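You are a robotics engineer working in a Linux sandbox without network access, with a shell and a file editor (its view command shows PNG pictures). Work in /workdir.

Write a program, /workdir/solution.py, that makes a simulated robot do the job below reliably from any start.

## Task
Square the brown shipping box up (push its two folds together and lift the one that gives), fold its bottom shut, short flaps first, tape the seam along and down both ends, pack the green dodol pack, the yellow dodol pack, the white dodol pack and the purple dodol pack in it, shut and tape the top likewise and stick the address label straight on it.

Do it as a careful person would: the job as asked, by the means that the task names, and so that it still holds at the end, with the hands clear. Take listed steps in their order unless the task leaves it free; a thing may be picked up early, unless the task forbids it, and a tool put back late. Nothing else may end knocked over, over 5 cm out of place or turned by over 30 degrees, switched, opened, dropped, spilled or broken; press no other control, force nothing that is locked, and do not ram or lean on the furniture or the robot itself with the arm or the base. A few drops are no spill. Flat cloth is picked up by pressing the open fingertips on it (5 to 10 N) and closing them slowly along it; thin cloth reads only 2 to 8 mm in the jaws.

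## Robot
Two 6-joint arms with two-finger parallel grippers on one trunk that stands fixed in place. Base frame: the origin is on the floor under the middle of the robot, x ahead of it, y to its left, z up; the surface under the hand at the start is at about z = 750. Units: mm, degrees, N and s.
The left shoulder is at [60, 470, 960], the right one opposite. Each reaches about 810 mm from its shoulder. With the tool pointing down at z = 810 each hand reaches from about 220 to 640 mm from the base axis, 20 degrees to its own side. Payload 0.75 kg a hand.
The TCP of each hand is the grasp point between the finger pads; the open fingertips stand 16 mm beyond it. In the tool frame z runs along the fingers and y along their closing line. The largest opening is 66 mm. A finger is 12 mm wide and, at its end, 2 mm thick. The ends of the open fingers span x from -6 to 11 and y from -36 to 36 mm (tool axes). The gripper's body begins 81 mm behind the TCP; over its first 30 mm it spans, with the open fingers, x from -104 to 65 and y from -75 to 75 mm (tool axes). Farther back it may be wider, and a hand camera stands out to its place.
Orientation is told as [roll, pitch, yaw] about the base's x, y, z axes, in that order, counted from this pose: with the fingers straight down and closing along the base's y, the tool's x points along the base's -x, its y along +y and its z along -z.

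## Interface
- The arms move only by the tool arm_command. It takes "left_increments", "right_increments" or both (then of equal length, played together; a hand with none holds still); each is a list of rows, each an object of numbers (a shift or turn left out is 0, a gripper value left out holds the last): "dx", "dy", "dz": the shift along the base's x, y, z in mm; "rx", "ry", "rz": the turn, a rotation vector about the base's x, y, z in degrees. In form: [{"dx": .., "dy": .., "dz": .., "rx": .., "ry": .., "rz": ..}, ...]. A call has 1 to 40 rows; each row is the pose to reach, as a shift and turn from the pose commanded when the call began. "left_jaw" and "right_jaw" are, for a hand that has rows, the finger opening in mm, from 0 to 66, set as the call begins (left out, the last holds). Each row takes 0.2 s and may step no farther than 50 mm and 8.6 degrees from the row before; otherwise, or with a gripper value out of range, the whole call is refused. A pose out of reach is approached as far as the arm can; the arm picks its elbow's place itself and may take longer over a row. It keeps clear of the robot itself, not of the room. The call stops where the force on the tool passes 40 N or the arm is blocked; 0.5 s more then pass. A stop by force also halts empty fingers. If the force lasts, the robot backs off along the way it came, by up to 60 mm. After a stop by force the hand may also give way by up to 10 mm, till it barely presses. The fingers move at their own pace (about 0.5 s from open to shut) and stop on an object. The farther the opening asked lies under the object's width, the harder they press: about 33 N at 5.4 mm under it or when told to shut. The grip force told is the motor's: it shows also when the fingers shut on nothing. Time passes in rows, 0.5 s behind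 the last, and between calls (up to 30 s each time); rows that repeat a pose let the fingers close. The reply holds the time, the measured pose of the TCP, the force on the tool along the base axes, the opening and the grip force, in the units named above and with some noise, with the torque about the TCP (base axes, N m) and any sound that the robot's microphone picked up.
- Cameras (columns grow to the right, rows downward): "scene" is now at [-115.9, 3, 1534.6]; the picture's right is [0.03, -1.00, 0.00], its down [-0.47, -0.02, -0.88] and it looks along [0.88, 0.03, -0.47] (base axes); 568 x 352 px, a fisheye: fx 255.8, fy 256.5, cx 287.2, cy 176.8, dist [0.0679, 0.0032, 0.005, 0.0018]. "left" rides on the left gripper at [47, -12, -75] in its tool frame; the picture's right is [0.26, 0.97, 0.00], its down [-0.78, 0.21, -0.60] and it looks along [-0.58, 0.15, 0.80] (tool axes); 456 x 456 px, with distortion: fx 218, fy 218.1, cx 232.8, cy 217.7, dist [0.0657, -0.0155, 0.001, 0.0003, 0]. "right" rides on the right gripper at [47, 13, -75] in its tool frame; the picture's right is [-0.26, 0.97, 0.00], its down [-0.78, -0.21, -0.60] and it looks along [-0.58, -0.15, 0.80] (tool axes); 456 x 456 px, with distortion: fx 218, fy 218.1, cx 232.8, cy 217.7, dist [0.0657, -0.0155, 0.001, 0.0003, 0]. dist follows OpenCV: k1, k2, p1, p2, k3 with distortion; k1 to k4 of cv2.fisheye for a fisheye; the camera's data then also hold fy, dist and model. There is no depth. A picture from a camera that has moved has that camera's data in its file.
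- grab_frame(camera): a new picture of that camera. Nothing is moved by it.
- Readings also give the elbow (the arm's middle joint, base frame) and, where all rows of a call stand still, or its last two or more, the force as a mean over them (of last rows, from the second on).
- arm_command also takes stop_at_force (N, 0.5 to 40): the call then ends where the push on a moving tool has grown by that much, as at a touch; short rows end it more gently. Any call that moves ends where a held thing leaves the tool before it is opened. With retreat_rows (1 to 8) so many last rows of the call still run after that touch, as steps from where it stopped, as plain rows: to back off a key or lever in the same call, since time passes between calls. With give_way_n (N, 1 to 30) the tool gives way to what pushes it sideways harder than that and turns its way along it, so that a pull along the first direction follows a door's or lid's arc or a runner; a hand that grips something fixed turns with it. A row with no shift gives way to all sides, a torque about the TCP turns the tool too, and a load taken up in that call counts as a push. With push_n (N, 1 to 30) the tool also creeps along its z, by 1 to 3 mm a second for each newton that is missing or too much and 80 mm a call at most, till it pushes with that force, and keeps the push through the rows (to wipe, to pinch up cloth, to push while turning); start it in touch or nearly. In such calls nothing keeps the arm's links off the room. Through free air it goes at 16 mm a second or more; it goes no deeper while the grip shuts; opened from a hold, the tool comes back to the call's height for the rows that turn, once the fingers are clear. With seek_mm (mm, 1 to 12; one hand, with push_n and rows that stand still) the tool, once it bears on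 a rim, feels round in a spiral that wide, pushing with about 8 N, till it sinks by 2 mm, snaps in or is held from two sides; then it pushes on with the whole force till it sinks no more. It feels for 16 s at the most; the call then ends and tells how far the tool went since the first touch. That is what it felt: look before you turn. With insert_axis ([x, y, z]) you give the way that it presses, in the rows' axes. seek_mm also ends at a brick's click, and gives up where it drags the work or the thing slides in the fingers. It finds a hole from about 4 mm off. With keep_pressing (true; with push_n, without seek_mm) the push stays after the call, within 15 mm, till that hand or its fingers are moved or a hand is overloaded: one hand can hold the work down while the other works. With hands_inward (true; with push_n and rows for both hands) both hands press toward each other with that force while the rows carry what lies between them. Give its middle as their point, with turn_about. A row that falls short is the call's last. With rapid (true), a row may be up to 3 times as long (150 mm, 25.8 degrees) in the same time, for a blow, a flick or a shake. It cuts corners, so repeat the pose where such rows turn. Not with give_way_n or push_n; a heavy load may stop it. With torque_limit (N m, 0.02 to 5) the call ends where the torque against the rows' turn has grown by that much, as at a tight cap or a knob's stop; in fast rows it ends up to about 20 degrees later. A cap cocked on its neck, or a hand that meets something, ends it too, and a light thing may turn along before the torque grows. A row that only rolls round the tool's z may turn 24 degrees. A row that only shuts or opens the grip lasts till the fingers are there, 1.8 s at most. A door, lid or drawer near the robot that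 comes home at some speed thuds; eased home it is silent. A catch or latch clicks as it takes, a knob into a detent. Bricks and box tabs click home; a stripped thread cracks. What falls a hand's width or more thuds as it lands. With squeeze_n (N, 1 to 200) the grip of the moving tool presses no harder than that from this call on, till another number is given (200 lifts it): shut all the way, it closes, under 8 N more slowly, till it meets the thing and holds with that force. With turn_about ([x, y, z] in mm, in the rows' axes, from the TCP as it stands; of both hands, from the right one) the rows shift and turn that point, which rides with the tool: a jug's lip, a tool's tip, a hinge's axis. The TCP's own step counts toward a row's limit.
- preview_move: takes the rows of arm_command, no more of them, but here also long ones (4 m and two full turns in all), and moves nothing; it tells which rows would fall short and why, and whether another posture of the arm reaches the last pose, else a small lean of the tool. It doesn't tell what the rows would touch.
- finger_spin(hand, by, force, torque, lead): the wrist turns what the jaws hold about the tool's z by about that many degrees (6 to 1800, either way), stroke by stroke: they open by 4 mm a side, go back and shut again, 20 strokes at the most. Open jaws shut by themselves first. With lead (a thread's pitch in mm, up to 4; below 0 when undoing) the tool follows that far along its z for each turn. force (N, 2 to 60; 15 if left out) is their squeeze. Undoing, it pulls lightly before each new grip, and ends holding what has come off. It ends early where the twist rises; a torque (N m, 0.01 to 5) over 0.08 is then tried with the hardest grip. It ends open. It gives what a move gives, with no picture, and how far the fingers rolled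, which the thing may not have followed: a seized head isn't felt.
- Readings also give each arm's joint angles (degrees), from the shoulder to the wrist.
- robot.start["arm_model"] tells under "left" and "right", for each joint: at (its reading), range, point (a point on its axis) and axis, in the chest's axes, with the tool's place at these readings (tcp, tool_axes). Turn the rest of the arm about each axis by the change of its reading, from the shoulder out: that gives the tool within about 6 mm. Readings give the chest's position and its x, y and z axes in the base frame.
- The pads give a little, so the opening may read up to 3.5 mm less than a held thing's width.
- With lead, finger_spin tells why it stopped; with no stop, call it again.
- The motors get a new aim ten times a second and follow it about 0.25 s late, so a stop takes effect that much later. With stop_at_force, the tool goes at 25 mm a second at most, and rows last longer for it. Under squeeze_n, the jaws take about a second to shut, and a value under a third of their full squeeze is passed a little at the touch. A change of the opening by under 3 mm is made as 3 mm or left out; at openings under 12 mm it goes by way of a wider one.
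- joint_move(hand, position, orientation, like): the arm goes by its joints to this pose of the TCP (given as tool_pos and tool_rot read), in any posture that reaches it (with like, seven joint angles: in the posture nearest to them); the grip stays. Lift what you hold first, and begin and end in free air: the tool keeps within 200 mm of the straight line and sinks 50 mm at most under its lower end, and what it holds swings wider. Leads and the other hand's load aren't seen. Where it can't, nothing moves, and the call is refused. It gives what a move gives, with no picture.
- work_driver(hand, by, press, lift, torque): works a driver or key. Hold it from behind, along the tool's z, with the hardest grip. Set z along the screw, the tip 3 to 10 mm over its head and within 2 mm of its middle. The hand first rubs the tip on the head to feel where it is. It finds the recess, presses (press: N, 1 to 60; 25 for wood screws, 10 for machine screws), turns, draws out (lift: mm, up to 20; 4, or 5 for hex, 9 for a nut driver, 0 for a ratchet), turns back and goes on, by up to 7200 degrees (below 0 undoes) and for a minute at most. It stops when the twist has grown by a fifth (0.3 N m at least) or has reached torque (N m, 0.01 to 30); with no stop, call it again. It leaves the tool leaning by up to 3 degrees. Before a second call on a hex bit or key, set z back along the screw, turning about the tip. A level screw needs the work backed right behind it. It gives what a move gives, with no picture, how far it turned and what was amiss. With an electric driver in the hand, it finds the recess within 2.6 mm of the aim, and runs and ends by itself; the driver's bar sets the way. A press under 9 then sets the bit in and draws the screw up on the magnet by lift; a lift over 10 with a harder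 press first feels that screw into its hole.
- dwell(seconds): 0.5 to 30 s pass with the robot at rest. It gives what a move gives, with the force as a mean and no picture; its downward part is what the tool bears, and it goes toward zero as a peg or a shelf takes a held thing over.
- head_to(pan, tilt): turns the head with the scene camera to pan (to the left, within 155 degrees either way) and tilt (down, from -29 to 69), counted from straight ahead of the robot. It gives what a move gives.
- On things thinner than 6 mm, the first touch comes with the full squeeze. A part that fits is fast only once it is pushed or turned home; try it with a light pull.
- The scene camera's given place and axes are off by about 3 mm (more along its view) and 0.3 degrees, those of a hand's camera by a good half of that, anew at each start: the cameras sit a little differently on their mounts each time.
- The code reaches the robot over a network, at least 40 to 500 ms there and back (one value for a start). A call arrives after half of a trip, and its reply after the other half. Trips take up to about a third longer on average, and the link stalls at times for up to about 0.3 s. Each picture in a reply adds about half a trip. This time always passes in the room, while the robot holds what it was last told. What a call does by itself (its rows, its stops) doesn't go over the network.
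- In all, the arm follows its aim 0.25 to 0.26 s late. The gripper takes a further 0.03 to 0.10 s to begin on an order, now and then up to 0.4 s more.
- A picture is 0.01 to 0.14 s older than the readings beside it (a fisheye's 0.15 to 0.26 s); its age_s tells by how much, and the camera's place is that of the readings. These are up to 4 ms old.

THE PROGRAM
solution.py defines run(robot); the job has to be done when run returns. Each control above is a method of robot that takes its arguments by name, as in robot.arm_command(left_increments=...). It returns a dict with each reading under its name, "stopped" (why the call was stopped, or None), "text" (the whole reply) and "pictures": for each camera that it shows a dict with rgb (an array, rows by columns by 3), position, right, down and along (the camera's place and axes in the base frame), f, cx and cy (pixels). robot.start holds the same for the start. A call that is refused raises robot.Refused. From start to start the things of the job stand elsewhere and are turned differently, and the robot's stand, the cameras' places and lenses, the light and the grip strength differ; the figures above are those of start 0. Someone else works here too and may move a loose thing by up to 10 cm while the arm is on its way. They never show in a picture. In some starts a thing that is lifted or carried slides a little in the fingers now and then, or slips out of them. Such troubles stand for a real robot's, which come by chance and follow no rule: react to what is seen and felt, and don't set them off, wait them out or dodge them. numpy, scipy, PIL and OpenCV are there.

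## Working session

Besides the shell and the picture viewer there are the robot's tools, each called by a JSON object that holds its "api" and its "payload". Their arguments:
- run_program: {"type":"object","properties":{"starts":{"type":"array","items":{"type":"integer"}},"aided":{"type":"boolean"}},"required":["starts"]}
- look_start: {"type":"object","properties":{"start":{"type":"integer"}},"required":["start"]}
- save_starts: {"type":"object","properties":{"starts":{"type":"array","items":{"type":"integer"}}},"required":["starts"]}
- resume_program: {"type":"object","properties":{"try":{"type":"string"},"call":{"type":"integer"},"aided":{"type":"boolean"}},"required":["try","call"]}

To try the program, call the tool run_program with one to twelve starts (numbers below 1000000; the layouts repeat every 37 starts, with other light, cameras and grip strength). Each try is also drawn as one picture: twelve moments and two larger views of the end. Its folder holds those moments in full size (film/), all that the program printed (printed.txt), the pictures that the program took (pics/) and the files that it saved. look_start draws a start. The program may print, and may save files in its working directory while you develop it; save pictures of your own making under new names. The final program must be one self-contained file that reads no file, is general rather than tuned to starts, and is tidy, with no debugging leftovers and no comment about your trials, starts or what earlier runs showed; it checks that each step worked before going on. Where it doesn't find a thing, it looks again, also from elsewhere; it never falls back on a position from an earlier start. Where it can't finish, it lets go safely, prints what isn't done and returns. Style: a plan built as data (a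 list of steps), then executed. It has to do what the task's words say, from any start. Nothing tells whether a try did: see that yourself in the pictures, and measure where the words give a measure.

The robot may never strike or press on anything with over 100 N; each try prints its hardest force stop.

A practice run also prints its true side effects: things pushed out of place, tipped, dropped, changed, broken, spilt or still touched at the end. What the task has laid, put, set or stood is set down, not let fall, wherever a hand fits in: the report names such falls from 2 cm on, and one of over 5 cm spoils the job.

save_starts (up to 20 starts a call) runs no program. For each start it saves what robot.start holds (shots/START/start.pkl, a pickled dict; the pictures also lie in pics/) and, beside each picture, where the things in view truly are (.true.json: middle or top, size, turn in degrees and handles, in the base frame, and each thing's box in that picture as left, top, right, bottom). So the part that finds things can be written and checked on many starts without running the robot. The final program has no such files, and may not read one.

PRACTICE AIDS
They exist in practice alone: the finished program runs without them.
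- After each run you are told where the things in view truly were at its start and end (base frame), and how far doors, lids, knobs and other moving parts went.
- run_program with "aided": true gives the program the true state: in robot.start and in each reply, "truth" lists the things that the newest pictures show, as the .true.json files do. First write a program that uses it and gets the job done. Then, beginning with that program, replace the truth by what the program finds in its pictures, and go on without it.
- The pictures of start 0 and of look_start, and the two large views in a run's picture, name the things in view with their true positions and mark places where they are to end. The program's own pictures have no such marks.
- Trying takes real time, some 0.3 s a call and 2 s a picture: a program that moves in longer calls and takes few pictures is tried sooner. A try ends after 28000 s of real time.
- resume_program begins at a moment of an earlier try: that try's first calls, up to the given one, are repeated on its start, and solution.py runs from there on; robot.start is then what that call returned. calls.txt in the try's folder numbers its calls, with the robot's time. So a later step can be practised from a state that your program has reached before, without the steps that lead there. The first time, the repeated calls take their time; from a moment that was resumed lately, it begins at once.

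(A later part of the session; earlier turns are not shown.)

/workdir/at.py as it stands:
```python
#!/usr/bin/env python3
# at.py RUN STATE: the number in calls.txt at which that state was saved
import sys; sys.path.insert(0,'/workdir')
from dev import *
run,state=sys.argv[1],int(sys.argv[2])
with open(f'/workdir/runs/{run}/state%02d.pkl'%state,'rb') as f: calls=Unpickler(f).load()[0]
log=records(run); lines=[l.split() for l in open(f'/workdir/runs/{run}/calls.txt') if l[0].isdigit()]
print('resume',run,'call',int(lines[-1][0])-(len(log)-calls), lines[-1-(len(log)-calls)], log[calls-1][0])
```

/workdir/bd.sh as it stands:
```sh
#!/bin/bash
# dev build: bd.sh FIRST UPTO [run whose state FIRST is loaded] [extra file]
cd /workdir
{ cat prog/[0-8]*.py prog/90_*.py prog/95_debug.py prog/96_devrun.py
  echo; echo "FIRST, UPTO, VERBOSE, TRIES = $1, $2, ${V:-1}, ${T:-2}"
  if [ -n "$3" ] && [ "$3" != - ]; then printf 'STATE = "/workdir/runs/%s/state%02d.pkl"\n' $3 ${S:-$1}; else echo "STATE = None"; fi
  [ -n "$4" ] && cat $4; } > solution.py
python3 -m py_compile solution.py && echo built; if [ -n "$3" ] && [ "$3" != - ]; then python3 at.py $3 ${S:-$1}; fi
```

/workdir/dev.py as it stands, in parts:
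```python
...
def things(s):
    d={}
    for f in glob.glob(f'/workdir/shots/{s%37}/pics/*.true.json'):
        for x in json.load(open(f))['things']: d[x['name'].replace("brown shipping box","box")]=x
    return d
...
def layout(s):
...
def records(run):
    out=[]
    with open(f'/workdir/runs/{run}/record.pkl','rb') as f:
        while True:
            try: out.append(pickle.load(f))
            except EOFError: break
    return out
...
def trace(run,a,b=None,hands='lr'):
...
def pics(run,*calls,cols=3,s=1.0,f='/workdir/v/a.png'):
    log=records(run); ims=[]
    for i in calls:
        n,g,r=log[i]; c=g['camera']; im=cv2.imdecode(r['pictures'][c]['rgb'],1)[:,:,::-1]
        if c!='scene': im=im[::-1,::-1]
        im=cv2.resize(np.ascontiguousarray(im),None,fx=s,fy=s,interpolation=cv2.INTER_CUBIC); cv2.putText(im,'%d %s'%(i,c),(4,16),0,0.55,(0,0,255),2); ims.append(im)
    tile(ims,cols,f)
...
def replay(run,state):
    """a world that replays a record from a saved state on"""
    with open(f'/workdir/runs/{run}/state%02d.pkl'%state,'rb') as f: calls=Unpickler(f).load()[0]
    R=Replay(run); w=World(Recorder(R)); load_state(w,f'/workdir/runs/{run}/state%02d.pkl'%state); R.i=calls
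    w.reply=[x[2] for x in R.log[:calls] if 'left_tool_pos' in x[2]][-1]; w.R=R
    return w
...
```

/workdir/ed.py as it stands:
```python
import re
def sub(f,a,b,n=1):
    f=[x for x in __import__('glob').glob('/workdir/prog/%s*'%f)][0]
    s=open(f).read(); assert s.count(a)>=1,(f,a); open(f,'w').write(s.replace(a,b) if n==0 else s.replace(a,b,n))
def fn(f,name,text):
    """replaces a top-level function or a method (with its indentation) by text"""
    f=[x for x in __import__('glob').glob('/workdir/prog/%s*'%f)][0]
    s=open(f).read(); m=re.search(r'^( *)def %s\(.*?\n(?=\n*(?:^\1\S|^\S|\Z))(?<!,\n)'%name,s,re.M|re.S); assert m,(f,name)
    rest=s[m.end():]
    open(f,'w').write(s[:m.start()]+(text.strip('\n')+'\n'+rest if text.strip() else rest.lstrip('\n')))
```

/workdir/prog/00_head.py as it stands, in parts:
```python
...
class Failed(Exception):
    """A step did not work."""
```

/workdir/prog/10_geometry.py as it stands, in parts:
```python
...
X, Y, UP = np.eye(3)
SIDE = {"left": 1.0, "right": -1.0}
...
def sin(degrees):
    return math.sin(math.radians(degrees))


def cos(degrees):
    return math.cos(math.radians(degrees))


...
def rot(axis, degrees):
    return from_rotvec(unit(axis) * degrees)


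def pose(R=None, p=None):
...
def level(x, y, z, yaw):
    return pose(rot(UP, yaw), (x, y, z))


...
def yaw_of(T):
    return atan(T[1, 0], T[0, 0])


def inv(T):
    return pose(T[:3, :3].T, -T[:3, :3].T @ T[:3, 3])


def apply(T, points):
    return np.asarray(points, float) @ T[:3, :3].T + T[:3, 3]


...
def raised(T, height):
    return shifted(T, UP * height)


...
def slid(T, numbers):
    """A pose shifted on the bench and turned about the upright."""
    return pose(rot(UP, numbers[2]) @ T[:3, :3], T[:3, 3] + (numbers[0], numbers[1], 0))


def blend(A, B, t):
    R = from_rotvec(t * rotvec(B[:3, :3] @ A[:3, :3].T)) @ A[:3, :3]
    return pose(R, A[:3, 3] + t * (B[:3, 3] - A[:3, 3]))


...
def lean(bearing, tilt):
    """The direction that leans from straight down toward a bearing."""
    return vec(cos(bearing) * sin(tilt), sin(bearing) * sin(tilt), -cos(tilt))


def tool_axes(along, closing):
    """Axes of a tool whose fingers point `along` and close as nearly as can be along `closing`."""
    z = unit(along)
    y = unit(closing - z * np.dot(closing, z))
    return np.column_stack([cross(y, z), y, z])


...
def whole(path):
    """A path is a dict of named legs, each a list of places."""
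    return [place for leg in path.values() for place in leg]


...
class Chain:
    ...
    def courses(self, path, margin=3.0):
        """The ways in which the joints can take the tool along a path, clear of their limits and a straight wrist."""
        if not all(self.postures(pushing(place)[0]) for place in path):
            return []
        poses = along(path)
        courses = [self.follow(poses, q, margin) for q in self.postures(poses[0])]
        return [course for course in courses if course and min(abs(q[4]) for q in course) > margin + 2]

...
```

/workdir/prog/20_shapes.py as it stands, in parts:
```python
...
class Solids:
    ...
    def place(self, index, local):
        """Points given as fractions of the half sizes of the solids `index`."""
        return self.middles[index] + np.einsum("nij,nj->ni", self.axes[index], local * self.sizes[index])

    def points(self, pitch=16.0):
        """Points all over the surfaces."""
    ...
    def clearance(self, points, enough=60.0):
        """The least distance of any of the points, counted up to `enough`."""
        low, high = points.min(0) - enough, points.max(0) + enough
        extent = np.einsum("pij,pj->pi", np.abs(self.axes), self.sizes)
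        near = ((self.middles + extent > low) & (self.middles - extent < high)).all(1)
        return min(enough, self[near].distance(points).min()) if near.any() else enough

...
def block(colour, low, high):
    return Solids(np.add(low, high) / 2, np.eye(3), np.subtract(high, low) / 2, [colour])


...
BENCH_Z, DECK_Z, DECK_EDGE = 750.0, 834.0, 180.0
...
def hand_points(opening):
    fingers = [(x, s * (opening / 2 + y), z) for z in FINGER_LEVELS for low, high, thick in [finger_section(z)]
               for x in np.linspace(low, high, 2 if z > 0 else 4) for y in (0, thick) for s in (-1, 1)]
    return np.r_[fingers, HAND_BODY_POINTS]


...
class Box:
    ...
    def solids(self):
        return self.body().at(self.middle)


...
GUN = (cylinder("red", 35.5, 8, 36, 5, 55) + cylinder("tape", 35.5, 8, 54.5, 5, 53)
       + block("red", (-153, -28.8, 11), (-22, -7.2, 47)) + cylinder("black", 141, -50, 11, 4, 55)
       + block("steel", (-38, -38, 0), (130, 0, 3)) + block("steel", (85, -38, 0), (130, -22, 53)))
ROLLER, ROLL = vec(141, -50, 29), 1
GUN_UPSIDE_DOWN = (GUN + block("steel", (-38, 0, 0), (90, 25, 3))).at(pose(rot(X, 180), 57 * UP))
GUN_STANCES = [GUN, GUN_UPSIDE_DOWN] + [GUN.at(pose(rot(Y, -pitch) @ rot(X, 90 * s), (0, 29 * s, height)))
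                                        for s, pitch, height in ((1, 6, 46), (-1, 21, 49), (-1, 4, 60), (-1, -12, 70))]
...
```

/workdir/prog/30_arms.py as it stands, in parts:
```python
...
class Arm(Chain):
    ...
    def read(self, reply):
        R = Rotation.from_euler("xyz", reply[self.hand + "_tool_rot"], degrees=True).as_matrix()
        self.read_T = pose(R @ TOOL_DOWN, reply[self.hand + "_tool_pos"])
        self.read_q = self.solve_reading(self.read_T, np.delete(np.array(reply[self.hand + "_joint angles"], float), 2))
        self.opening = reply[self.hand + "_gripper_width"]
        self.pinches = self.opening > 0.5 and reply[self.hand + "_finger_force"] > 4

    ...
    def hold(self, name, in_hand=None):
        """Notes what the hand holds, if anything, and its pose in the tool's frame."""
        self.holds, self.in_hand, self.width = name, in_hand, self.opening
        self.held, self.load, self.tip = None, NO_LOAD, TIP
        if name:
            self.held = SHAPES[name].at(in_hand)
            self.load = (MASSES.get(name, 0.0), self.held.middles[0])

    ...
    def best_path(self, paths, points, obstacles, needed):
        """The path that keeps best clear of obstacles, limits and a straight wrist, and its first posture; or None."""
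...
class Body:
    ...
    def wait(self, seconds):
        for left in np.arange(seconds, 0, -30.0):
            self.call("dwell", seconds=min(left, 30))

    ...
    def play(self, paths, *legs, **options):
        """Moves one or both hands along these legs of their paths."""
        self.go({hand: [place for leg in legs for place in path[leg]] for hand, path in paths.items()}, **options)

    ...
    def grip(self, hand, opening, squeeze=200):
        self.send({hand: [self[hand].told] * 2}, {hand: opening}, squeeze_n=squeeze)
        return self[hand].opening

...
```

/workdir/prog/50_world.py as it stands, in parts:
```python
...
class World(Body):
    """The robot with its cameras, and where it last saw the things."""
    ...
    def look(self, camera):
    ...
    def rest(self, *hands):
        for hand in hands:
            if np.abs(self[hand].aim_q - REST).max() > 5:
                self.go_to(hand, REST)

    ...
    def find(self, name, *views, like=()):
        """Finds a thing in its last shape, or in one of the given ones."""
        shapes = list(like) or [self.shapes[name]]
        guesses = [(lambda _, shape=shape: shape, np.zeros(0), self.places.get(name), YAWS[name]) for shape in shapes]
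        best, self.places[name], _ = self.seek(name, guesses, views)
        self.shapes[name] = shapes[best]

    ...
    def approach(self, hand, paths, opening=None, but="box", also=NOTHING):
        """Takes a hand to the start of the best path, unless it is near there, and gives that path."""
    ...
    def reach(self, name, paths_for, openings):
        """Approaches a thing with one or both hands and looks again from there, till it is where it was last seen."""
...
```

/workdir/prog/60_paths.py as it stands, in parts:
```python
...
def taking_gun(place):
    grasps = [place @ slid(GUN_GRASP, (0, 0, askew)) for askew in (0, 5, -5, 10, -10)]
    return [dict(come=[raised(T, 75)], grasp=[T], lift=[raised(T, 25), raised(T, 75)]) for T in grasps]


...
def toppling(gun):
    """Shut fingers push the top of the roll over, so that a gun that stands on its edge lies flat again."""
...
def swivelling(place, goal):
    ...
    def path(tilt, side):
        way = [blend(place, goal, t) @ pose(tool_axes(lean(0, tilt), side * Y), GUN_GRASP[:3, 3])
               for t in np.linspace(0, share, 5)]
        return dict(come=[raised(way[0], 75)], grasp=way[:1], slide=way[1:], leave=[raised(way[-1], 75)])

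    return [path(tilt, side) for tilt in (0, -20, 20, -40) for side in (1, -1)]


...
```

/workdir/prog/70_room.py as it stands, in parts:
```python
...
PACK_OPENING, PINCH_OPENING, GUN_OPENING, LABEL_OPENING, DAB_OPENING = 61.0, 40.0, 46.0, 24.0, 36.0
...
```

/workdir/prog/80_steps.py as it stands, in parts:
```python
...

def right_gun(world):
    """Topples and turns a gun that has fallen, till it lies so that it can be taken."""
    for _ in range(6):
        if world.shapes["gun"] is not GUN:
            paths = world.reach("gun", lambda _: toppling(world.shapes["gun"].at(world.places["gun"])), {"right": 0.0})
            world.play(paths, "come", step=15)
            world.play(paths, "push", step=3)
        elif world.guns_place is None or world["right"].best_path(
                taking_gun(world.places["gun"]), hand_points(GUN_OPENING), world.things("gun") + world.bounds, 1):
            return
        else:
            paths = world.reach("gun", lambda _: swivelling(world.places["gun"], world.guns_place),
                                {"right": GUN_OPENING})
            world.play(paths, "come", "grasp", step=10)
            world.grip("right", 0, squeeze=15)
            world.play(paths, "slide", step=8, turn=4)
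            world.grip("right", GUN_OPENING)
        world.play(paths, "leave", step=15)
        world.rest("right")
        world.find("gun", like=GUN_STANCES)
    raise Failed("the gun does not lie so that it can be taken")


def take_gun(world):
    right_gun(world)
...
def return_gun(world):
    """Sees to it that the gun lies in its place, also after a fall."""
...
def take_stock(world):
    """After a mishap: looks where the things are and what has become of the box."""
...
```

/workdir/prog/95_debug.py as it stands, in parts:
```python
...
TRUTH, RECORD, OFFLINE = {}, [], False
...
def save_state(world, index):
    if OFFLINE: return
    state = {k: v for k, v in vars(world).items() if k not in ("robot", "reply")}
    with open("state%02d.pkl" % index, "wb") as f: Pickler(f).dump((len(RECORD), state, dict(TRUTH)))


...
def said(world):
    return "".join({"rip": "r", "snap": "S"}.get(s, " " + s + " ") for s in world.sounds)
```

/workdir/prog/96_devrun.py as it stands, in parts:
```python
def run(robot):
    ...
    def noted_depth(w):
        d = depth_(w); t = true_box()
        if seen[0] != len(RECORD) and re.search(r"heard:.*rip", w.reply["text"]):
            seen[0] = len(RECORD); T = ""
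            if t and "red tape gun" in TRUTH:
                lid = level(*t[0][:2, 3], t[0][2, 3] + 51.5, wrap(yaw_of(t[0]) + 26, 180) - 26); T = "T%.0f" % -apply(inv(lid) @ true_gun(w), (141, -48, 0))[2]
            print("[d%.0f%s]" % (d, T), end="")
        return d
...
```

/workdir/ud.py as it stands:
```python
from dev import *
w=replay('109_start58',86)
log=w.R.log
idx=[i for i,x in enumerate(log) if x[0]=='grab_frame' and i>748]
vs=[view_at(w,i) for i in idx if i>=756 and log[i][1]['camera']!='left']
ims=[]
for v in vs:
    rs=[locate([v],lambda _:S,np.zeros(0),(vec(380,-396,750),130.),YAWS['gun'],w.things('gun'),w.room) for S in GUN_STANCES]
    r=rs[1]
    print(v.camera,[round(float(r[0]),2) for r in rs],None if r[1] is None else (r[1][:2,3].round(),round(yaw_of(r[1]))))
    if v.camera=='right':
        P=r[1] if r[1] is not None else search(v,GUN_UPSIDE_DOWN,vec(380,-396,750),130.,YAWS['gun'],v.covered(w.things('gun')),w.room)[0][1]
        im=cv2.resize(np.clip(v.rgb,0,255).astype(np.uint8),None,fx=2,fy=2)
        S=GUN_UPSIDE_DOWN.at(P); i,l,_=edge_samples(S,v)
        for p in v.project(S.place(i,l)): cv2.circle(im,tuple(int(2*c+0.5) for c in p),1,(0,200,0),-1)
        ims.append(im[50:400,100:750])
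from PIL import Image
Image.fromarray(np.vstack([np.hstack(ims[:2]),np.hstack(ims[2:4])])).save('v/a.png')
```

```bash
cd /workdir && python3 - <<'E'
from ed import *
sub('20','''GUN_UPSIDE_DOWN = (GUN + block("steel", (-38, 0, 0), (90, 25, 3))).at(pose(rot(X, 180), 57 * UP))
''','''UPSIDE_DOWN = pose(rot(Y, -4) @ rot(X, 172), 56 * UP)
GUN_UPSIDE_DOWN = (GUN + block("steel", (-38, 0, 0), (90, 25, 3))).at(UPSIDE_DOWN)
''')
sub('60','''        return dict(come=[raised(way[0], 75)], grasp=way[:1], slide=way[1:], leave=[raised(way[-1], 75)])

    return [path(tilt, side) for tilt in (0, -20, 20, -40) for side in (1, -1)]
''','''        return dict(come=[raised(way[0], 75)], grasp=way[:1], move=way[1:], leave=[raised(way[-1], 75)])

    return [path(tilt, side) for tilt in (0, -20, 20, -40) for side in (1, -1)]


def overturning(place, goal):
    """A gun that lies upside down is lifted by its handle's end, swings head down, and is laid down the other way."""
    def path(side, tilt, end):
        def at(gun, tilt, slope, lift=0.0):
            handle = apply(gun, (-110, -18, 29)) + 260 * (1 - cos(slope)) * gun[:3, 0]
            return pose(tool_axes(lean(yaw_of(gun), tilt), side * gun[:3, 1]), handle + (260 * sin(slope) + lift) * UP)

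        up = [at(place @ UPSIDE_DOWN, tilt, slope) for slope in range(0, 76, 15)]
        down = [at(end, 35, slope) for slope in range(75, -1, -15)]
        return dict(come=[raised(up[0], 75)], grasp=up[:1], leave=[raised(down[-1], 75)],
                    move=up[1:] + [raised(blend(up[-1], down[0], t), 75) for t in np.linspace(0, 1, 7)] + down)

    return [path(side, tilt, slid(goal, (0, 0, turn))) for turn in (0, 12, -12) for tilt in (0, -20, 20)
            for side in (1, -1)]
''')
fn('80','right_gun','''def right_gun(world):
    """Topples and turns a gun that has fallen, till it lies so that it can be taken."""
    for _ in range(6):
        shape = world.shapes["gun"]
        if shape is GUN and (world.guns_place is None or world["right"].best_path(
                taking_gun(world.places["gun"]), hand_points(GUN_OPENING), world.things("gun") + world.bounds, 1)):
            return
        if shape in (GUN, GUN_UPSIDE_DOWN):
            turning_gun = swivelling if shape is GUN else overturning
            paths = world.reach("gun", lambda _: turning_gun(world.places["gun"], world.guns_place),
                                {"right": GUN_OPENING})
            world.play(paths, "come", "grasp", step=10)
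            world.grip("right", 0, squeeze=15)
            world.play(paths, "move", step=8, turn=4)
            world.grip("right", GUN_OPENING)
        else:
            paths = world.reach("gun", lambda _: toppling(shape.at(world.places["gun"])), {"right": 0.0})
            world.play(paths, "come", step=15)
            world.play(paths, "push", step=3)
        world.play(paths, "leave", step=15)
        world.rest("right")
        world.find("gun", like=GUN_STANCES)
    raise Failed("the gun does not lie so that it can be taken")
''')
E
python3 ud.py; grep -n "def yaw_of" -A3 prog/10_geometry.py; cat > ud3.py <<'E'
from dev import *
w=replay('109_start58',86); a=w['right']; rng=np.random.default_rng(0)
print(w.guns_place[:2,3],yaw_of(w.guns_place))
for P in [(380,-396),(480,-560),(440,-460),(450,-320)]:
  s=''
  for yaw in range(-180,180,30):
    f=a.best_path(overturning(level(*P,750,yaw),w.guns_place),hand_points(GUN_OPENING),w.things('gun')+w.bounds,1)
    s+='+' if f else '-'
  print(P,s)
E
python3 ud3.py
```

```text
scene [0.0, 2.48, 0.0, 0.0, 0.0, 0.0] (array([ 405., -369.]), 113)
scene [0.0, 2.61, 0.0, 0.0, 0.0, 0.0] (array([ 401., -374.]), 112)
right [0.0, 2.09, 0.0, 0.0, 0.0, 0.0] (array([ 398., -380.]), 111)
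scene [0.0, 2.64, 0.0, 0.0, 0.0, 0.0] (array([ 391., -381.]), 110)
right [0.0, 2.12, 0.0, 0.0, 0.0, 0.0] (array([ 393., -383.]), 110)
scene [0.0, 2.65, 0.0, 0.0, 0.0, 0.0] (array([ 389., -382.]), 110)
scene [0.0, 2.63, 0.0, 0.0, 0.0, 0.0] (array([ 385., -386.]), 109)
right [0.0, 2.12, 0.0, 0.0, 0.0, 0.0] (array([ 384., -391.]), 108)
scene [0.0, 2.65, 0.0, 0.0, 0.0, 0.0] (array([ 377., -392.]), 108)
right [0.0, 2.16, 0.0, 0.0, 0.0, 0.0] (array([ 378., -394.]), 108)
74:def yaw_of(T):
75-    return atan(T[1, 0], T[0, 0])
76-
77-
[ 483.  -374.3] 24.740855589057276
(380, -396) ++++++++++++
(480, -560) ++++++++++++
(440, -460) ++++++++++++
(450, -320) +++++++-++++
```

```bash
cd /workdir && cat > exp/gun2.py <<'E'

def gun_truth():
    x = TRUTH["red tape gun"]; return "T%s y%.0f t%.0f" % (np.round(x["centre"]).astype(int), x["yaw"], x.get("tilt", 0))
def before(world):
    f = World.find
    def g(self, name, *a, **k):
        f(self, name, *a, **k)
        if name == "gun" and k.get("like"): print(" [%d s%d %.0f %.0f %.0f %s]" % (len(RECORD) - 1, [s is self.shapes["gun"] for s in GUN_STANCES].index(True), *self.places["gun"][:2, 3], yaw_of(self.places["gun"]), gun_truth()), end="")
    World.find = g
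    world.find("gun"); world.guns_place = home = world.places["gun"]; arm = world["right"]
    for kind in KINDS:
        print("\n", kind, end=":")
        try:
            if kind[0] == "flip":
                goal = level(430, -380, BENCH_Z, kind[1])
                def path(side):
                    def at(gun, tilt, slope):
                        handle = apply(gun, (-110, -18, 29)) + 260 * (1 - cos(slope)) * gun[:3, 0]
                        return pose(tool_axes(lean(yaw_of(gun), tilt), side * gun[:3, 1]), handle + 260 * sin(slope) * UP)
                    up = [at(world.places["gun"], 0, s) for s in range(0, 76, 15)]; down = [at(goal @ UPSIDE_DOWN, 35, s) for s in range(75, -1, -15)]
                    return dict(come=[raised(up[0], 75)], grasp=up[:1], leave=[raised(down[-1], 75)], move=up[1:] + [raised(blend(up[-1], down[0], t), 75) for t in np.linspace(0, 1, 7)] + down)
                paths = world.reach("gun", lambda _: [path(1), path(-1)], {"right": GUN_OPENING})
                world.play(paths, "come", "grasp", step=10); world.grip("right", 0, squeeze=15); world.play(paths, "move", step=8, turn=4); world.look("scene")
                world.grip("right", GUN_OPENING); world.play(paths, "leave", step=15)
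            else:
                take_gun(world)
                opts = [dict(come=[raised(T, 60)], put=[T]) for h in range(45, 160, 8) for dy in (0, 20, -20, 40, -40, 70, -70) for T in [level(440, -380, BENCH_Z + h, kind[2] + dy) @ pose(rot(X, kind[1])) @ pose(None, (0, 0, -29)) @ inv(arm.in_hand)]]
                for o in opts:
                    if arm.best_path([o], arm.points(), world.things("gun") + world.room, 1): break
                print("h%.0f" % ((o["put"][0] @ arm.in_hand @ (0, 0, 29, 1))[2] - BENCH_Z), end="")
                paths = {"right": world.approach("right", [o], but="gun")}
                world.play(paths, "come", "put", step=8); world.grip("right", 66); world.wait(2); arm.hold(None); world.places["gun"] = level(440, -380, BENCH_Z, 0)
        except Failed as e: print("setup", e, end="")
        for world.attempt in (1, 2, 3):
            try: take_stock(world); return_gun(world); world.rest("right"); world.look("scene"); print(" OK", gun_truth(), said(world), end=""); break
            except Failed as e: print(" F@%d" % (len(RECORD) - 1), str(e)[:70], end="")
        else: save_state(world, 70); return
KINDS = [("flip", 60), ("roll", 85, 20), ("roll", -85, 20), ("flip", -60)]
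E
V=0 ./bd.sh 6 6 109_start58 exp/gun2.py
```

```text
built
resume 109_start58 call 183 ['183', '649.5', 's', 'grab_frame'] grab_frame
```

{"api": "resume_program", "payload": {"try": "109_start58", "call": 183, "aided": true}}

```text
start 58: the program ran to its end; ended at 978 s after 96 calls; force stops 0; side effects: order soursop is still touched; order ginger is still touched; order coconut is still touched; order yam is still touched; picture: runs/113_start58/film.png
truly, at the start (base frame, mm): brown shipping box middle [436.0, 28.0, 752.0], turned -81.0 degrees; green dodol pack middle [316.0, 300.0, 768.0], turned 13.0 degrees; brown shipping box inside top [394.0, 22.0, 833.0], turned -81.0 degrees; yellow dodol pack middle [302.0, 164.0, 768.0], turned 3.0 degrees; white dodol pack middle [447.0, 279.0, 768.0], turned -177.0 degrees; purple dodol pack middle [429.0, 208.0, 768.0], turned -8.0 degrees; address label middle [587.0, 253.0, 825.0], turned -110.0 degrees; brown shipping box front bottom flap middle [348.0, 15.0, 752.0], turned to 0.0 degrees (shut 90.0, open 0.0); brown shipping box back bottom flap middle [372.0, -143.0, 761.0], turned to 0.0 degrees (shut 90.0, open 0.0); brown shipping box left bottom flap middle [348.0, 45.0, 758.0], turned to 0.0 degrees (shut 90.0, open 0.0); brown shipping box back wall middle [460.0, -130.0, 761.0], turned to 178.0 degrees (shut 90.0, open 0.0); brown shipping box left wall middle [432.0, 58.0, 758.0], turned to 2.0 degrees (shut 90.0, open 0.0); brown shipping box front top flap middle [524.0, 41.0, 752.0], turned to 0.0 degrees (shut 90.0, open 0.0); brown shipping box back top flap middle [548.0, -117.0, 761.0], turned to 0.0 degrees (shut 90.0, open 0.0); brown shipping box left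 top flap middle [516.0, 71.0, 758.0], turned to 0.0 degrees (shut 90.0, open 0.0); label feeder middle [623.0, 240.0, 787.0], turned -110.0 degrees
truly, at the end (base frame, mm): brown shipping box middle [292.0, -71.0, 879.0], turned -89.0 degrees; green dodol pack middle [57.0, 78.0, 851.0], turned -90.0 degrees; brown shipping box inside top [374.0, -69.0, 921.0], turned -89.0 degrees; yellow dodol pack middle [-43.0, 79.0, 851.0], turned -90.0 degrees; white dodol pack middle [56.0, 210.0, 851.0], turned 89.0 degrees; purple dodol pack middle [-40.0, 209.0, 851.0], turned -89.0 degrees; address label middle [587.0, 253.0, 825.0], turned -110.0 degrees; dodol bar middle [388.0, -672.0, 769.0], turned -87.0 degrees; dodol bar middle [322.0, -672.0, 769.0], turned -90.0 degrees; red tape gun middle [476.0, -378.0, 779.0], turned 22.0 degrees
truly, parts that move: brown shipping box front bottom flap turns from 90 (shut) to 0 (open) degrees: 0 at the start, -0.2 to 0.3 on the way, -0.2 at the end; brown shipping box back bottom flap turns from 90 (shut) to 0 (open) degrees: 0 at the start, -2 to 1.1 on the way, 0.2 at the end; brown shipping box left bottom flap turns from 90 (shut) to 0 (open) degrees: 0 at the start, 0 to 145.8 on the way, 88.7 at the end; brown shipping box back wall turns from 90 (shut) to 0 (open) degrees: 178 at the start, 45 to 178 on the way, 91.1 at the end; brown shipping box left wall turns from 90 (shut) to 0 (open) degrees: 2 at the start, 2 to 135 on the way, 88.9 at the end; brown shipping box front top flap turns from 90 (shut) to 0 (open) degrees: 0 at the start, 0 to 0.8 on the way, 0.4 at the end; brown shipping box back top flap turns from 90 (shut) to 0 (open) degrees: 0 at the start, 0 to 1.1 on the way, 0.7 at the end; brown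 shipping box left top flap turns from 90 (shut) to 0 (open) degrees: 0 at the start, 0 to 0 on the way, 0 at the end

 ('flip', 60):setup the right hand has no room or no reach at the gun [6 s0 481 -373 23 T[ 480 -379  779] y24 t0] OK T[ 480 -379  779] y24 t0 
 ('roll', 85, 20):h93 [21 s0 405 -358 73 T[ 406 -363  779] y75 t0] OK T[ 476 -380  779] y22 t0 
 ('roll', -85, 20):h69 [54 s3 542 -230 99 T[ 549 -237  799] y97 t90] [65 s0 646 -222 67 T[ 611 -227  799] y93 t90] F@73 the gun's handle is not between the fingers [77 s0 581 -211 79 T[ 586 -217  779] y79 t0] OK T[ 476 -378  779] y22 t0 
 ('flip', -60):setup the right hand has no room or no reach at the gun [95 s0 477 -372 21 T[ 476 -378  779] y22 t0] OK T[ 476 -378  779] y22 t0
```

```bash
cd /workdir && python3 - <<'E'
from dev import *
log=records('113_start58')
print([(i,x[1].get('camera',x[0][0])) for i,x in enumerate(log) if 50<=i<=78])
trace('113_start58',55,66,'r')
g=[i for i,x in enumerate(log) if 52<=i<=70 and x[0]=='grab_frame']
pics('113_start58',*g[:6],cols=3)
E
```

```text
[(50, 'a'), (51, 'j'), (52, 'j'), (53, 'a'), (54, 'scene'), (55, 'a'), (56, 'a'), (57, 'right'), (58, 'a'), (59, 'scene'), (60, 'a'), (61, 'a'), (62, 'a'), (63, 'a'), (64, 'a'), (65, 'scene'), (66, 'a'), (67, 'a'), (68, 'right'), (69, 'a'), (70, 'scene'), (71, 'a'), (72, 'a'), (73, 'a'), (74, 'j'), (75, 'j'), (76, 'a'), (77, 'scene'), (78, 'a')]
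55 arm_c t825 r [ 372 -528 1180] F[ 4 -2 -1] j0.0
56 arm_c t832 r [ 485 -213  910] F[3 0 4] j0.0
57 pic right
58 arm_c t840 r [ 372 -526 1175] F[10 -1  5] j0.0
59 pic scene
60 arm_c t848 r [ 490 -211  910] F[2 0 4] j0.0
61 arm_c t850 r [ 490 -212  850] F[2 1 4] j0.0
62 arm_c t857 r [ 575 -202  853] F[-17  -4   2] j0.0
63 arm_c t859 r [ 576 -202  919] F[ 1  1 -6] j0.0
64 arm_c t867 r [ 374 -526 1176] F[ 8 -1  6] j0.0
65 pic scene
```

View /workdir/v/a.png

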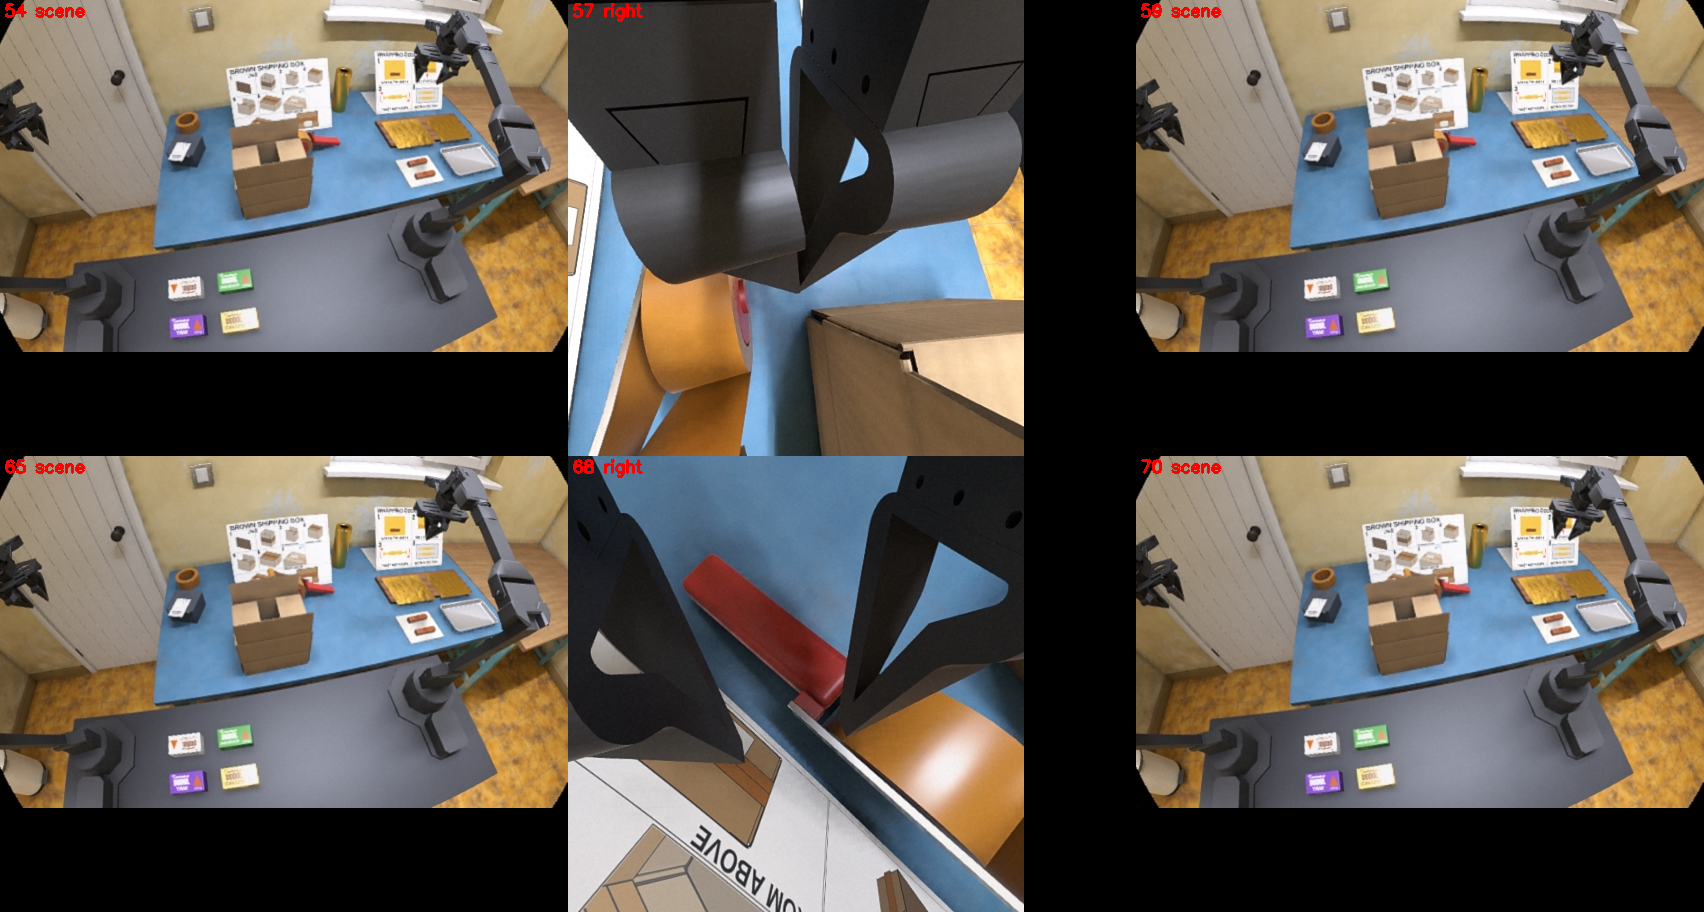

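```bash
cd /workdir && python3 - <<'E'
from ed import *
sub('60','''        return dict(come=[raised(up[0], 75)], grasp=up[:1], leave=[raised(down[-1], 75)],
                    move=up[1:] + [raised(blend(up[-1], down[0], t), 75) for t in np.linspace(0, 1, 7)] + down)
''','''        over = [raised(blend(up[-1], down[0], t), 75) for t in np.linspace(0, 1, 7)]
        return dict(come=[raised(up[0], 75)], grasp=up[:1], move=up[1:] + over + down, leave=[raised(down[-1], 75)])
''')
s=open('exp/gun2.py').read()
s=s.replace("grasp=up[:1], leave=[raised(down[-1], 75)], move=up[1:] + [raised(blend(up[-1], down[0], t), 75) for t in np.linspace(0, 1, 7)] + down)","grasp=up[:1], move=up[1:] + [raised(blend(up[-1], down[0], t), 75) for t in np.linspace(0, 1, 7)] + down, leave=[raised(down[-1], 75)])")
open('exp/gun2.py','w').write(s)
E
python3 ud3.py; cat > ud4.py <<'E'
from dev import *
w=replay('109_start58',6); a=w['right']
for P in [(430,-380),(400,-420),(460,-400)]:
  s=''
  for yaw in range(-180,180,30):
    goal=level(*P,750,yaw)
    def path(side):
        def at(gun, tilt, slope):
            handle = apply(gun, (-110, -18, 29)) + 260 * (1 - cos(slope)) * gun[:3, 0]
            return pose(tool_axes(lean(yaw_of(gun), tilt), side * gun[:3, 1]), handle + 260 * sin(slope) * UP)
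        up = [at(w.places["gun"], 0, s) for s in range(0, 76, 15)]; down = [at(goal @ UPSIDE_DOWN, 35, s) for s in range(75, -1, -15)]
        return dict(come=[raised(up[0], 75)], grasp=up[:1], move=up[1:] + [raised(blend(up[-1], down[0], t), 75) for t in np.linspace(0, 1, 7)] + down, leave=[raised(down[-1], 75)])
    f=a.best_path([path(1),path(-1)],hand_points(GUN_OPENING),w.things('gun')+w.bounds,1)
    s+=' %d'%yaw if f else ' -'
  print(P,s)
E
python3 ud4.py
```

```text
[ 483.  -374.3] 24.740855589057276
(380, -396) ++++++++++++
(480, -560) ++++++++++++
(440, -460) ++++++++++++
(450, -320) +++++++-++++
(430, -380)  - - - - - - - - - - - -
(400, -420)  - - - - - - - - - - - -
(460, -400)  - - - - - - - - - - - -
```

```bash
cd /workdir && cat >> ud4.py <<'E'
goal=level(430,-380,750,60)
why('right',[path(1),path(-1)])
print(w.places['gun'].round(), w.box.place.round())
for s in (1,-1):
    c=list(a.courses(whole(path(s)))); print(len(c),[a.clearance(x,hand_points(GUN_OPENING),w.things('gun')+w.bounds) for x in c])
E
python3 ud4.py | tail -16
```

```text
(430, -380)  - - - - - - - - - - - -
(400, -420)  - - - - - - - - - - - -
(460, -400)  - - - - - - - - - - - -
0 come[[6, 8, 122, 0, 50, -17]] grasp[[6, 19, 125, 0, 36, -17]] move[[-21, 22, 139, 73, 36, 28]] leave[[-21, 6, 139, 55, 44, 51]]
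0 come[[6, 8, 122, 0, 50, 163]] grasp[[6, 19, 125, 0, 36, 163]] move[[-21, 22, 139, 73, 36, -152]] leave[[-21, 6, 139, 55, 44, -129]]
[[   1.   -0.    0.  482.]
 [   0.    1.    0. -374.]
 [   0.    0.    1.  750.]
 [   0.    0.    0.    1.]] [[  0.   1.   0. 375.]
 [ -1.   0.   0. -68.]
 [  0.   0.   1. 750.]
 [  0.   0.   0.   1.]]
0 []
0 []
```

```bash
cd /workdir && sed -i 's/for P in \[(430,-380),(400,-420),(460,-400)\]/for P in [(480,-380),(520,-400),(500,-340)]/' ud4.py && sed -i '/^goal=level(430/,$d' ud4.py && python3 ud4.py; sed -n 165,260p prog/10_geometry.py
```

```text
(480, -380)  - - - - - - - - - - - -
(520, -400)  - - - - - - - - - - - -
(500, -340)  - - - - - - - - - - - -
# ---------------------------------------------------------------- arm kinematics

UPPER_ARM, UPPER_ARM_BEND, FOREARM, HAND_LENGTH = 305.9, 11.31, 300.0, 199.8
JOINT_LOW = vec(-175, -104, 22, -175, -105, -175)
JOINT_HIGH = vec(175, 70, 178, 175, 126, 175)
TOOL_DOWN = np.diag([-1.0, 1.0, -1.0])


def turn_zy(a, b):
    """A turn about z, then one about the turned y."""
    ca, sa, cb, sb = cos(a), sin(a), cos(b), sin(b)
    return np.array([[ca * cb, -sa, ca * sb], [sa * cb, ca, sa * sb], [-sb, 0, cb]])


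def joint_margin(q):
    return float(min((q - JOINT_LOW).min(), (JOINT_HIGH - q).min()))


class Chain:
    """The links and the six joints of an arm."""

    def __init__(self, hand):
        self.hand, self.sign, self.shoulder = hand, -SIDE[hand], vec(59.7, 470 * SIDE[hand], 960)

    def forward(self, q):
        """Tool pose, elbow and wrist."""
        s = self.sign
        elbow = self.shoulder + turn_zy(s * q[0], q[1] + UPPER_ARM_BEND)[:, 2] * UPPER_ARM
        R = turn_zy(s * q[0], q[1] + q[2])
        wrist = elbow + R[:, 2] * FOREARM
        R = R @ turn_zy(s * q[3], q[4]) @ turn_zy(s * q[5], 0)
        return pose(R, wrist + R[:, 2] * HAND_LENGTH), elbow, wrist

    def tool(self, q):
        return self.forward(q)[0]

    def farther(self, place, by):
        """A place moved away from the shoulder."""
        return shifted(place, by * unit((place[:3, 3] - self.shoulder) * (1, 1, 0)))

    def postures(self, T):
        """Both wrist postures for a tool pose, within the joints' ranges or not; none if it is too far."""
        s, w = self.sign, T[:3, 3] - T[:3, 2] * HAND_LENGTH - self.shoulder
        d = norm(w)
        if not 60 < d < UPPER_ARM + FOREARM:
            return []
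        swing = atan(w[1], w[0])
        q1 = acos(w[2] / d) - acos((UPPER_ARM ** 2 + d * d - FOREARM ** 2) / (2 * UPPER_ARM * d)) - UPPER_ARM_BEND
        q2 = 180 - acos((UPPER_ARM ** 2 + FOREARM ** 2 - d * d) / (2 * UPPER_ARM * FOREARM)) + UPPER_ARM_BEND
        M = turn_zy(swing, q1 + q2).T @ T[:3, :3]
        a, b, c = atan(M[1, 2], M[0, 2]), acos(M[2, 2]), atan(M[2, 1], -M[2, 0])
        return [vec(s * swing, q1, q2, s * a, b, s * c),
                vec(s * swing, q1, q2, s * wrap(a + 180), -b, s * wrap(c + 180))]

    def nearest(self, T, like):
        return min(self.postures(T), key=lambda q: np.abs(wrap(q - like))[3:].sum(), default=None)

    def follow(self, poses, q, margin=1.5):
        """Joint angles along closely spaced poses from the posture q on; None where the arm cannot follow."""
        course = []
        for T in poses:
            last, q = q, self.nearest(T, q)
            if q is None or joint_margin(q) < margin or np.abs(q - last).max() > 45:
                return None
            course.append(q)
        return course

    def courses(self, path, margin=3.0):
        """The ways in which the joints can take the tool along a path, clear of their limits and a straight wrist."""
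        if not all(self.postures(pushing(place)[0]) for place in path):
            return []
        poses = along(path)
        courses = [self.follow(poses, q, margin) for q in self.postures(poses[0])]
        return [course for course in courses if course and min(abs(q[4]) for q in course) > margin + 2]

    def torques(self, q, load, push, tip):
        """What each joint bears (N m) with a held `load` (kg, middle) while the tool's point `tip` pushes."""
        T, elbow, wrist = self.forward(q)
        s, shoulder = self.sign, self.shoulder
        pitch, forearm = rot(UP, s * q[0])[:, 1], unit(wrist - elbow)
        axes = np.array([s * UP, pitch, pitch, s * forearm, rot(forearm, s * q[3]) @ pitch, s * T[:3, 2]])
        origins = np.array([shoulder, shoulder, elbow, wrist, wrist, wrist])
        torques, weight = np.zeros(6), -9.81 * UP
        for force, at, joints in ((0.8 * weight, shoulder + 0.75 * (elbow - shoulder), 2),
                                  (0.75 * weight, elbow + 0.55 * (wrist - elbow), 3),
                                  (0.9 * weight, apply(T, (-8, 0, -120)), 6),
                                  (load[0] * weight, apply(T, load[1]), 6), (-push, apply(T, tip), 6)):
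            torques[:joints] += (axes[:joints] * np.cross((at - origins[:joints]) / 1000, force)).sum(1)
        return torques

    def clearance(self, course, points, obstacles, needed=-math.inf):
        """How near the points of the hand, and the forearm, come to the obstacles; gives up once below `needed`."""
        least = math.inf
        for q in course:
            T, elbow, wrist = self.forward(q)
            least = min(least, obstacles.clearance(apply(T, points)),
```

```bash
cd /workdir && sed -i 's/at(w.places\["gun"\], 0, s)/at(w.places["gun"], 25, s)/' ud4.py && sed -i 's/at(world.places\["gun"\], 0, s)/at(world.places["gun"], 25, s)/' exp/gun2.py && python3 ud4.py; python3 - <<'E'
from ed import *
sub('60','for turn in (0, 12, -12) for tilt in (0, -20, 20)\n','for turn in (0, 12, -12) for tilt in (0, 25, -25)\n')
E
sed -n 21,30p dev.py; cat > ud5.py <<'E'
from dev import *
w=replay('109_start58',86); a=w['right']
for s in range(0,37,2):
  t=things(s); g=t['red tape gun'] if 'red tape gun' in t else None
  if g is None: print(s,'no'); continue
  home=level(*g['centre'][:2],750,g['yaw']); r=''
  for yaw in range(-180,180,45):
    r+='+' if a.best_path(overturning(level(420,-400,750,yaw),home),hand_points(GUN_OPENING),w.box.solids()+w.bounds,1) else '-'
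  print(s,home[:2,3],round(yaw_of(home)),r)
E
python3 ud5.py
```

```text
(480, -380)  - - - - - -30 0 30 60 90 120 -
(520, -400)  - - - -90 - -30 0 30 60 90 120 -
(500, -340)  - - - - - - 0 30 60 90 120 -
def layout(s):
    t=things(s); out={'flat':flat_from_truth(t)}
    for c in PACK_COLOURS:
        x=t.get(c+' dodol pack')
        if x: out[c]=level(*x['centre'][:2],750,x['yaw'])
    x=t.get('address label')
    if x: out['feeder']=level(*x['centre'][:2],825,x['yaw']+90)@inv(LABEL_ON_FEEDER)
    if s%37 in GUNS: g=GUNS[s%37]; out['gun']=level(g[0],g[1],750,g[2])
    return out
def rest_view(s): return load_png(sorted(glob.glob(f'/workdir/runs/058_start{s}/pics/*scene.png'))[-1])
0 no
2 no
4 no
6 [ 530. -559.] -2 ++++++++
8 no
10 no
12 no
14 no
16 no
18 no
20 no
22 no
24 no
26 no
28 no
30 no
32 no
34 no
36 [ 519. -615.] 11 ++++++++
```

```bash
cd /workdir && cat > ud5.py <<'E'
from dev import *
w=replay('109_start58',86); a=w['right']
for s in range(0,37):
  home=layout(s).get('gun'); r=''
  if home is None: continue
  for yaw in range(-180,180,90):
    r+='+' if a.best_path(overturning(level(420,-400,750,yaw),home),hand_points(GUN_OPENING),w.box.solids()+w.bounds,1) else '-'
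  print(s,*home[:2,3].round().astype(int),round(yaw_of(home)),r,end='; ')
E
python3 ud5.py; sed -i 's/goal = level(430, -380/goal = level(500, -380/; s/^KINDS = .*/KINDS = [("flip", 90), ("flip", -30), ("roll", -80, -20), ("roll", -100, -50)]/' exp/gun2.py; V=0 ./bd.sh 6 6 109_start58 exp/gun2.py
```

```text
0 547 -539 17 ++++; 2 459 -599 10 ++++; 6 530 -559 -2 ++++; 9 546 -585 18 ++++; 19 512 -501 -8 ++++; 26 459 -498 10 ++++; 28 488 -488 12 ++++; 32 459 -448 10 ++++; 36 519 -615 11 ++++; built
resume 109_start58 call 183 ['183', '649.5', 's', 'grab_frame'] grab_frame
```

{"api": "resume_program", "payload": {"try": "109_start58", "call": 183, "aided": true}}

```text
start 58: the program ran to its end; ended at 1116 s after 115 calls; force stops 0; side effects: order soursop is still touched; order ginger is still touched; order coconut is still touched; order yam is still touched; picture: runs/114_start58/film.png
truly, at the start (base frame, mm): brown shipping box middle [436.0, 28.0, 752.0], turned -81.0 degrees; green dodol pack middle [316.0, 300.0, 768.0], turned 13.0 degrees; brown shipping box inside top [394.0, 22.0, 833.0], turned -81.0 degrees; yellow dodol pack middle [302.0, 164.0, 768.0], turned 3.0 degrees; white dodol pack middle [447.0, 279.0, 768.0], turned -177.0 degrees; purple dodol pack middle [429.0, 208.0, 768.0], turned -8.0 degrees; address label middle [587.0, 253.0, 825.0], turned -110.0 degrees; brown shipping box front bottom flap middle [348.0, 15.0, 752.0], turned to 0.0 degrees (shut 90.0, open 0.0); brown shipping box back bottom flap middle [372.0, -143.0, 761.0], turned to 0.0 degrees (shut 90.0, open 0.0); brown shipping box left bottom flap middle [348.0, 45.0, 758.0], turned to 0.0 degrees (shut 90.0, open 0.0); brown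 shipping box back wall middle [460.0, -130.0, 761.0], turned to 178.0 degrees (shut 90.0, open 0.0); brown shipping box left wall middle [432.0, 58.0, 758.0], turned to 2.0 degrees (shut 90.0, open 0.0); brown shipping box front top flap middle [524.0, 41.0, 752.0], turned to 0.0 degrees (shut 90.0, open 0.0); brown shipping box back top flap middle [548.0, -117.0, 761.0], turned to 0.0 degrees (shut 90.0, open 0.0); brown shipping box left top flap middle [516.0, 71.0, 758.0], turned to 0.0 degrees (shut 90.0, open 0.0); label feeder middle [623.0, 240.0, 787.0], turned -110.0 degrees
truly, at the end (base frame, mm): brown shipping box middle [291.0, -70.0, 879.0], turned -89.0 degrees; green dodol pack middle [57.0, 78.0, 851.0], turned -90.0 degrees; brown shipping box inside top [372.0, -69.0, 921.0], turned -89.0 degrees; yellow dodol pack middle [-43.0, 79.0, 851.0], turned -90.0 degrees; white dodol pack middle [56.0, 210.0, 851.0], turned 89.0 degrees; purple dodol pack middle [-40.0, 209.0, 851.0], turned -89.0 degrees; address label middle [587.0, 253.0, 825.0], turned -110.0 degrees; dodol bar middle [388.0, -672.0, 769.0], turned -87.0 degrees; dodol bar middle [322.0, -672.0, 769.0], turned -90.0 degrees
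truly, parts that move: brown shipping box front bottom flap turns from 90 (shut) to 0 (open) degrees: 0 at the start, -0.2 to 0 on the way, -0.2 at the end; brown shipping box back bottom flap turns from 90 (shut) to 0 (open) degrees: 0 at the start, 0 to 0.2 on the way, 0.2 at the end; brown shipping box left bottom flap turns from 90 (shut) to 0 (open) degrees: 0 at the start, 0 to 88.7 on the way, 88.7 at the end; brown shipping box back wall turns from 90 (shut) to 0 (open) degrees: 178 at the start, 91.1 to 178 on the way, 91.1 at the end; brown shipping box left wall turns from 90 (shut) to 0 (open) degrees: 2 at the start, 2 to 88.9 on the way, 88.9 at the end; brown shipping box front top flap turns from 90 (shut) to 0 (open) degrees: 0 at the start, 0 to 0.4 on the way, 0.4 at the end; brown shipping box back top flap turns from 90 (shut) to 0 (open) degrees: 0 at the start, 0 to 0.8 on the way, 0.8 at the end; brown shipping box left top flap turns from 90 (shut) to 0 (open) degrees: 0 at the start, 0 to 0 on the way, 0 at the end

 ('flip', 90): [18 s1 490 -365 95 T[ 495 -370  777] y94 t176] [33 s0 479 -376 33 T[ 479 -383  779] y35 t0] OK T[ 476 -378  779] y23 t0 
 ('flip', -30): [61 s1 515 -379 -26 T[ 517 -388  777] y-27 t176] [76 s0 486 -368 34 T[ 487 -375  779] y36 t0] OK T[ 479 -379  779] y23 t0 
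 ('roll', -80, -20):h69 [109 s0 637 -255 100 T[ 634 -262  781] y98 t4] F@109 the right hand has no room or no reach at the gun [112 s0 637 -255 100 T[ 634 -262  781] y98 t4] F@112 the right hand has no room or no reach at the gun [115 s0 637 -255 100 T[ 634 -262  781] y98 t4] F@115 the right hand has no room or no reach at the gun
```

```bash
cd /workdir; cat > slips.py <<'E'
from dev import *
import os
n=0
for d in sorted(glob.glob('runs/*')):
    run=os.path.basename(d)
    if int(run[:3])<82 or not os.path.exists(d+'/record.pkl') or not os.path.exists(d+'/state01.pkl'): continue
    log=records(run); n+=1; last={}; grips=0
    for i,(name,arg,r) in enumerate(log):
        for h in SIDE:
            if arg.get(h+'_jaw')==0 and r.get(h+'_gripper_width',0)>0.5: last[h]=(r['time_s'],r[h+'_gripper_width'],i); grips+=1
        s=str(r.get('stopped') or '')
        if 'left the tool' in s:
            h='left' if 'left hand' in s else 'right'
            print(run,i,h,'w%.0f'%last[h][1],'after %.1fs, %d calls'%(r['time_s']-last[h][0],i-last[h][2]),np.round(r[h+'_tool_pos']))
    del log
print(n)
E
timeout 550 python3 slips.py
```

```text
082_start2 387 right w22 after 6.8s, 3 calls [ 486. -539.  909.]
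084_start9 87 left w47 after 2.5s, 1 calls [494.  29. 848.]
085_start12 384 right w22 after 6.3s, 3 calls [ 492. -472.  913.]Traceback (most recent call last):
  File "/workdir/slips.py", line 14, in <module>
    print(run,i,h,'w%.0f'%last[h][1],'after %.1fs, %d calls'%(r['time_s']-last[h][0],i-last[h][2]),np.round(r[h+'_tool_pos']))
                          ~~~~^^^
KeyError: 'right'
```

```bash
cd /workdir && sed -i "s/if 'left the tool' in s:/if 'left the tool' in s and last:/; s/            print(run,i,h/            if h in last: print(run,i,h/" slips.py && timeout 570 python3 slips.py
```

```text
082_start2 387 right w22 after 6.8s, 3 calls [ 486. -539.  909.]
084_start9 87 left w47 after 2.5s, 1 calls [494.  29. 848.]
085_start12 384 right w22 after 6.3s, 3 calls [ 492. -472.  913.]
085_start15 290 right w22 after 114.2s, 44 calls [ 465. -508.  976.]
088_start36 84 left w47 after 2.6s, 1 calls [464.  72. 834.]
091_start20 73 left w47 after 2.7s, 1 calls [351. 187. 844.]
091_start21 470 right w22 after 102.7s, 38 calls [ 436. -415.  851.]
091_start24 578 right w22 after 3.4s, 1 calls [ 484. -621.  854.]
102_start39 107 left w47 after 5.2s, 2 calls [313. -58. 887.]
102_start40 89 left w48 after 4.5s, 2 calls [516. 116. 902.]
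102_start41 75 left w47 after 2.7s, 1 calls [342. 126. 831.]
102_start41 92 left w47 after 2.5s, 1 calls [340. 127. 834.]
104_start45 88 left w47 after 2.5s, 1 calls [522. 271. 839.]
104_start45 275 right w22 after 3.2s, 1 calls [ 566. -509.  844.]
104_start49 253 right w22 after 95.2s, 34 calls [ 456. -518.  895.]
109_start51 71 left w47 after 2.8s, 1 calls [392.  33. 850.]
109_start51 90 left w47 after 5.3s, 2 calls [337.   5. 868.]
109_start58 441 right w22 after 126.5s, 46 calls [ 440. -414.  854.]
109_start58 747 right w22 after 121.9s, 46 calls [ 449. -372. 1080.]
69
```

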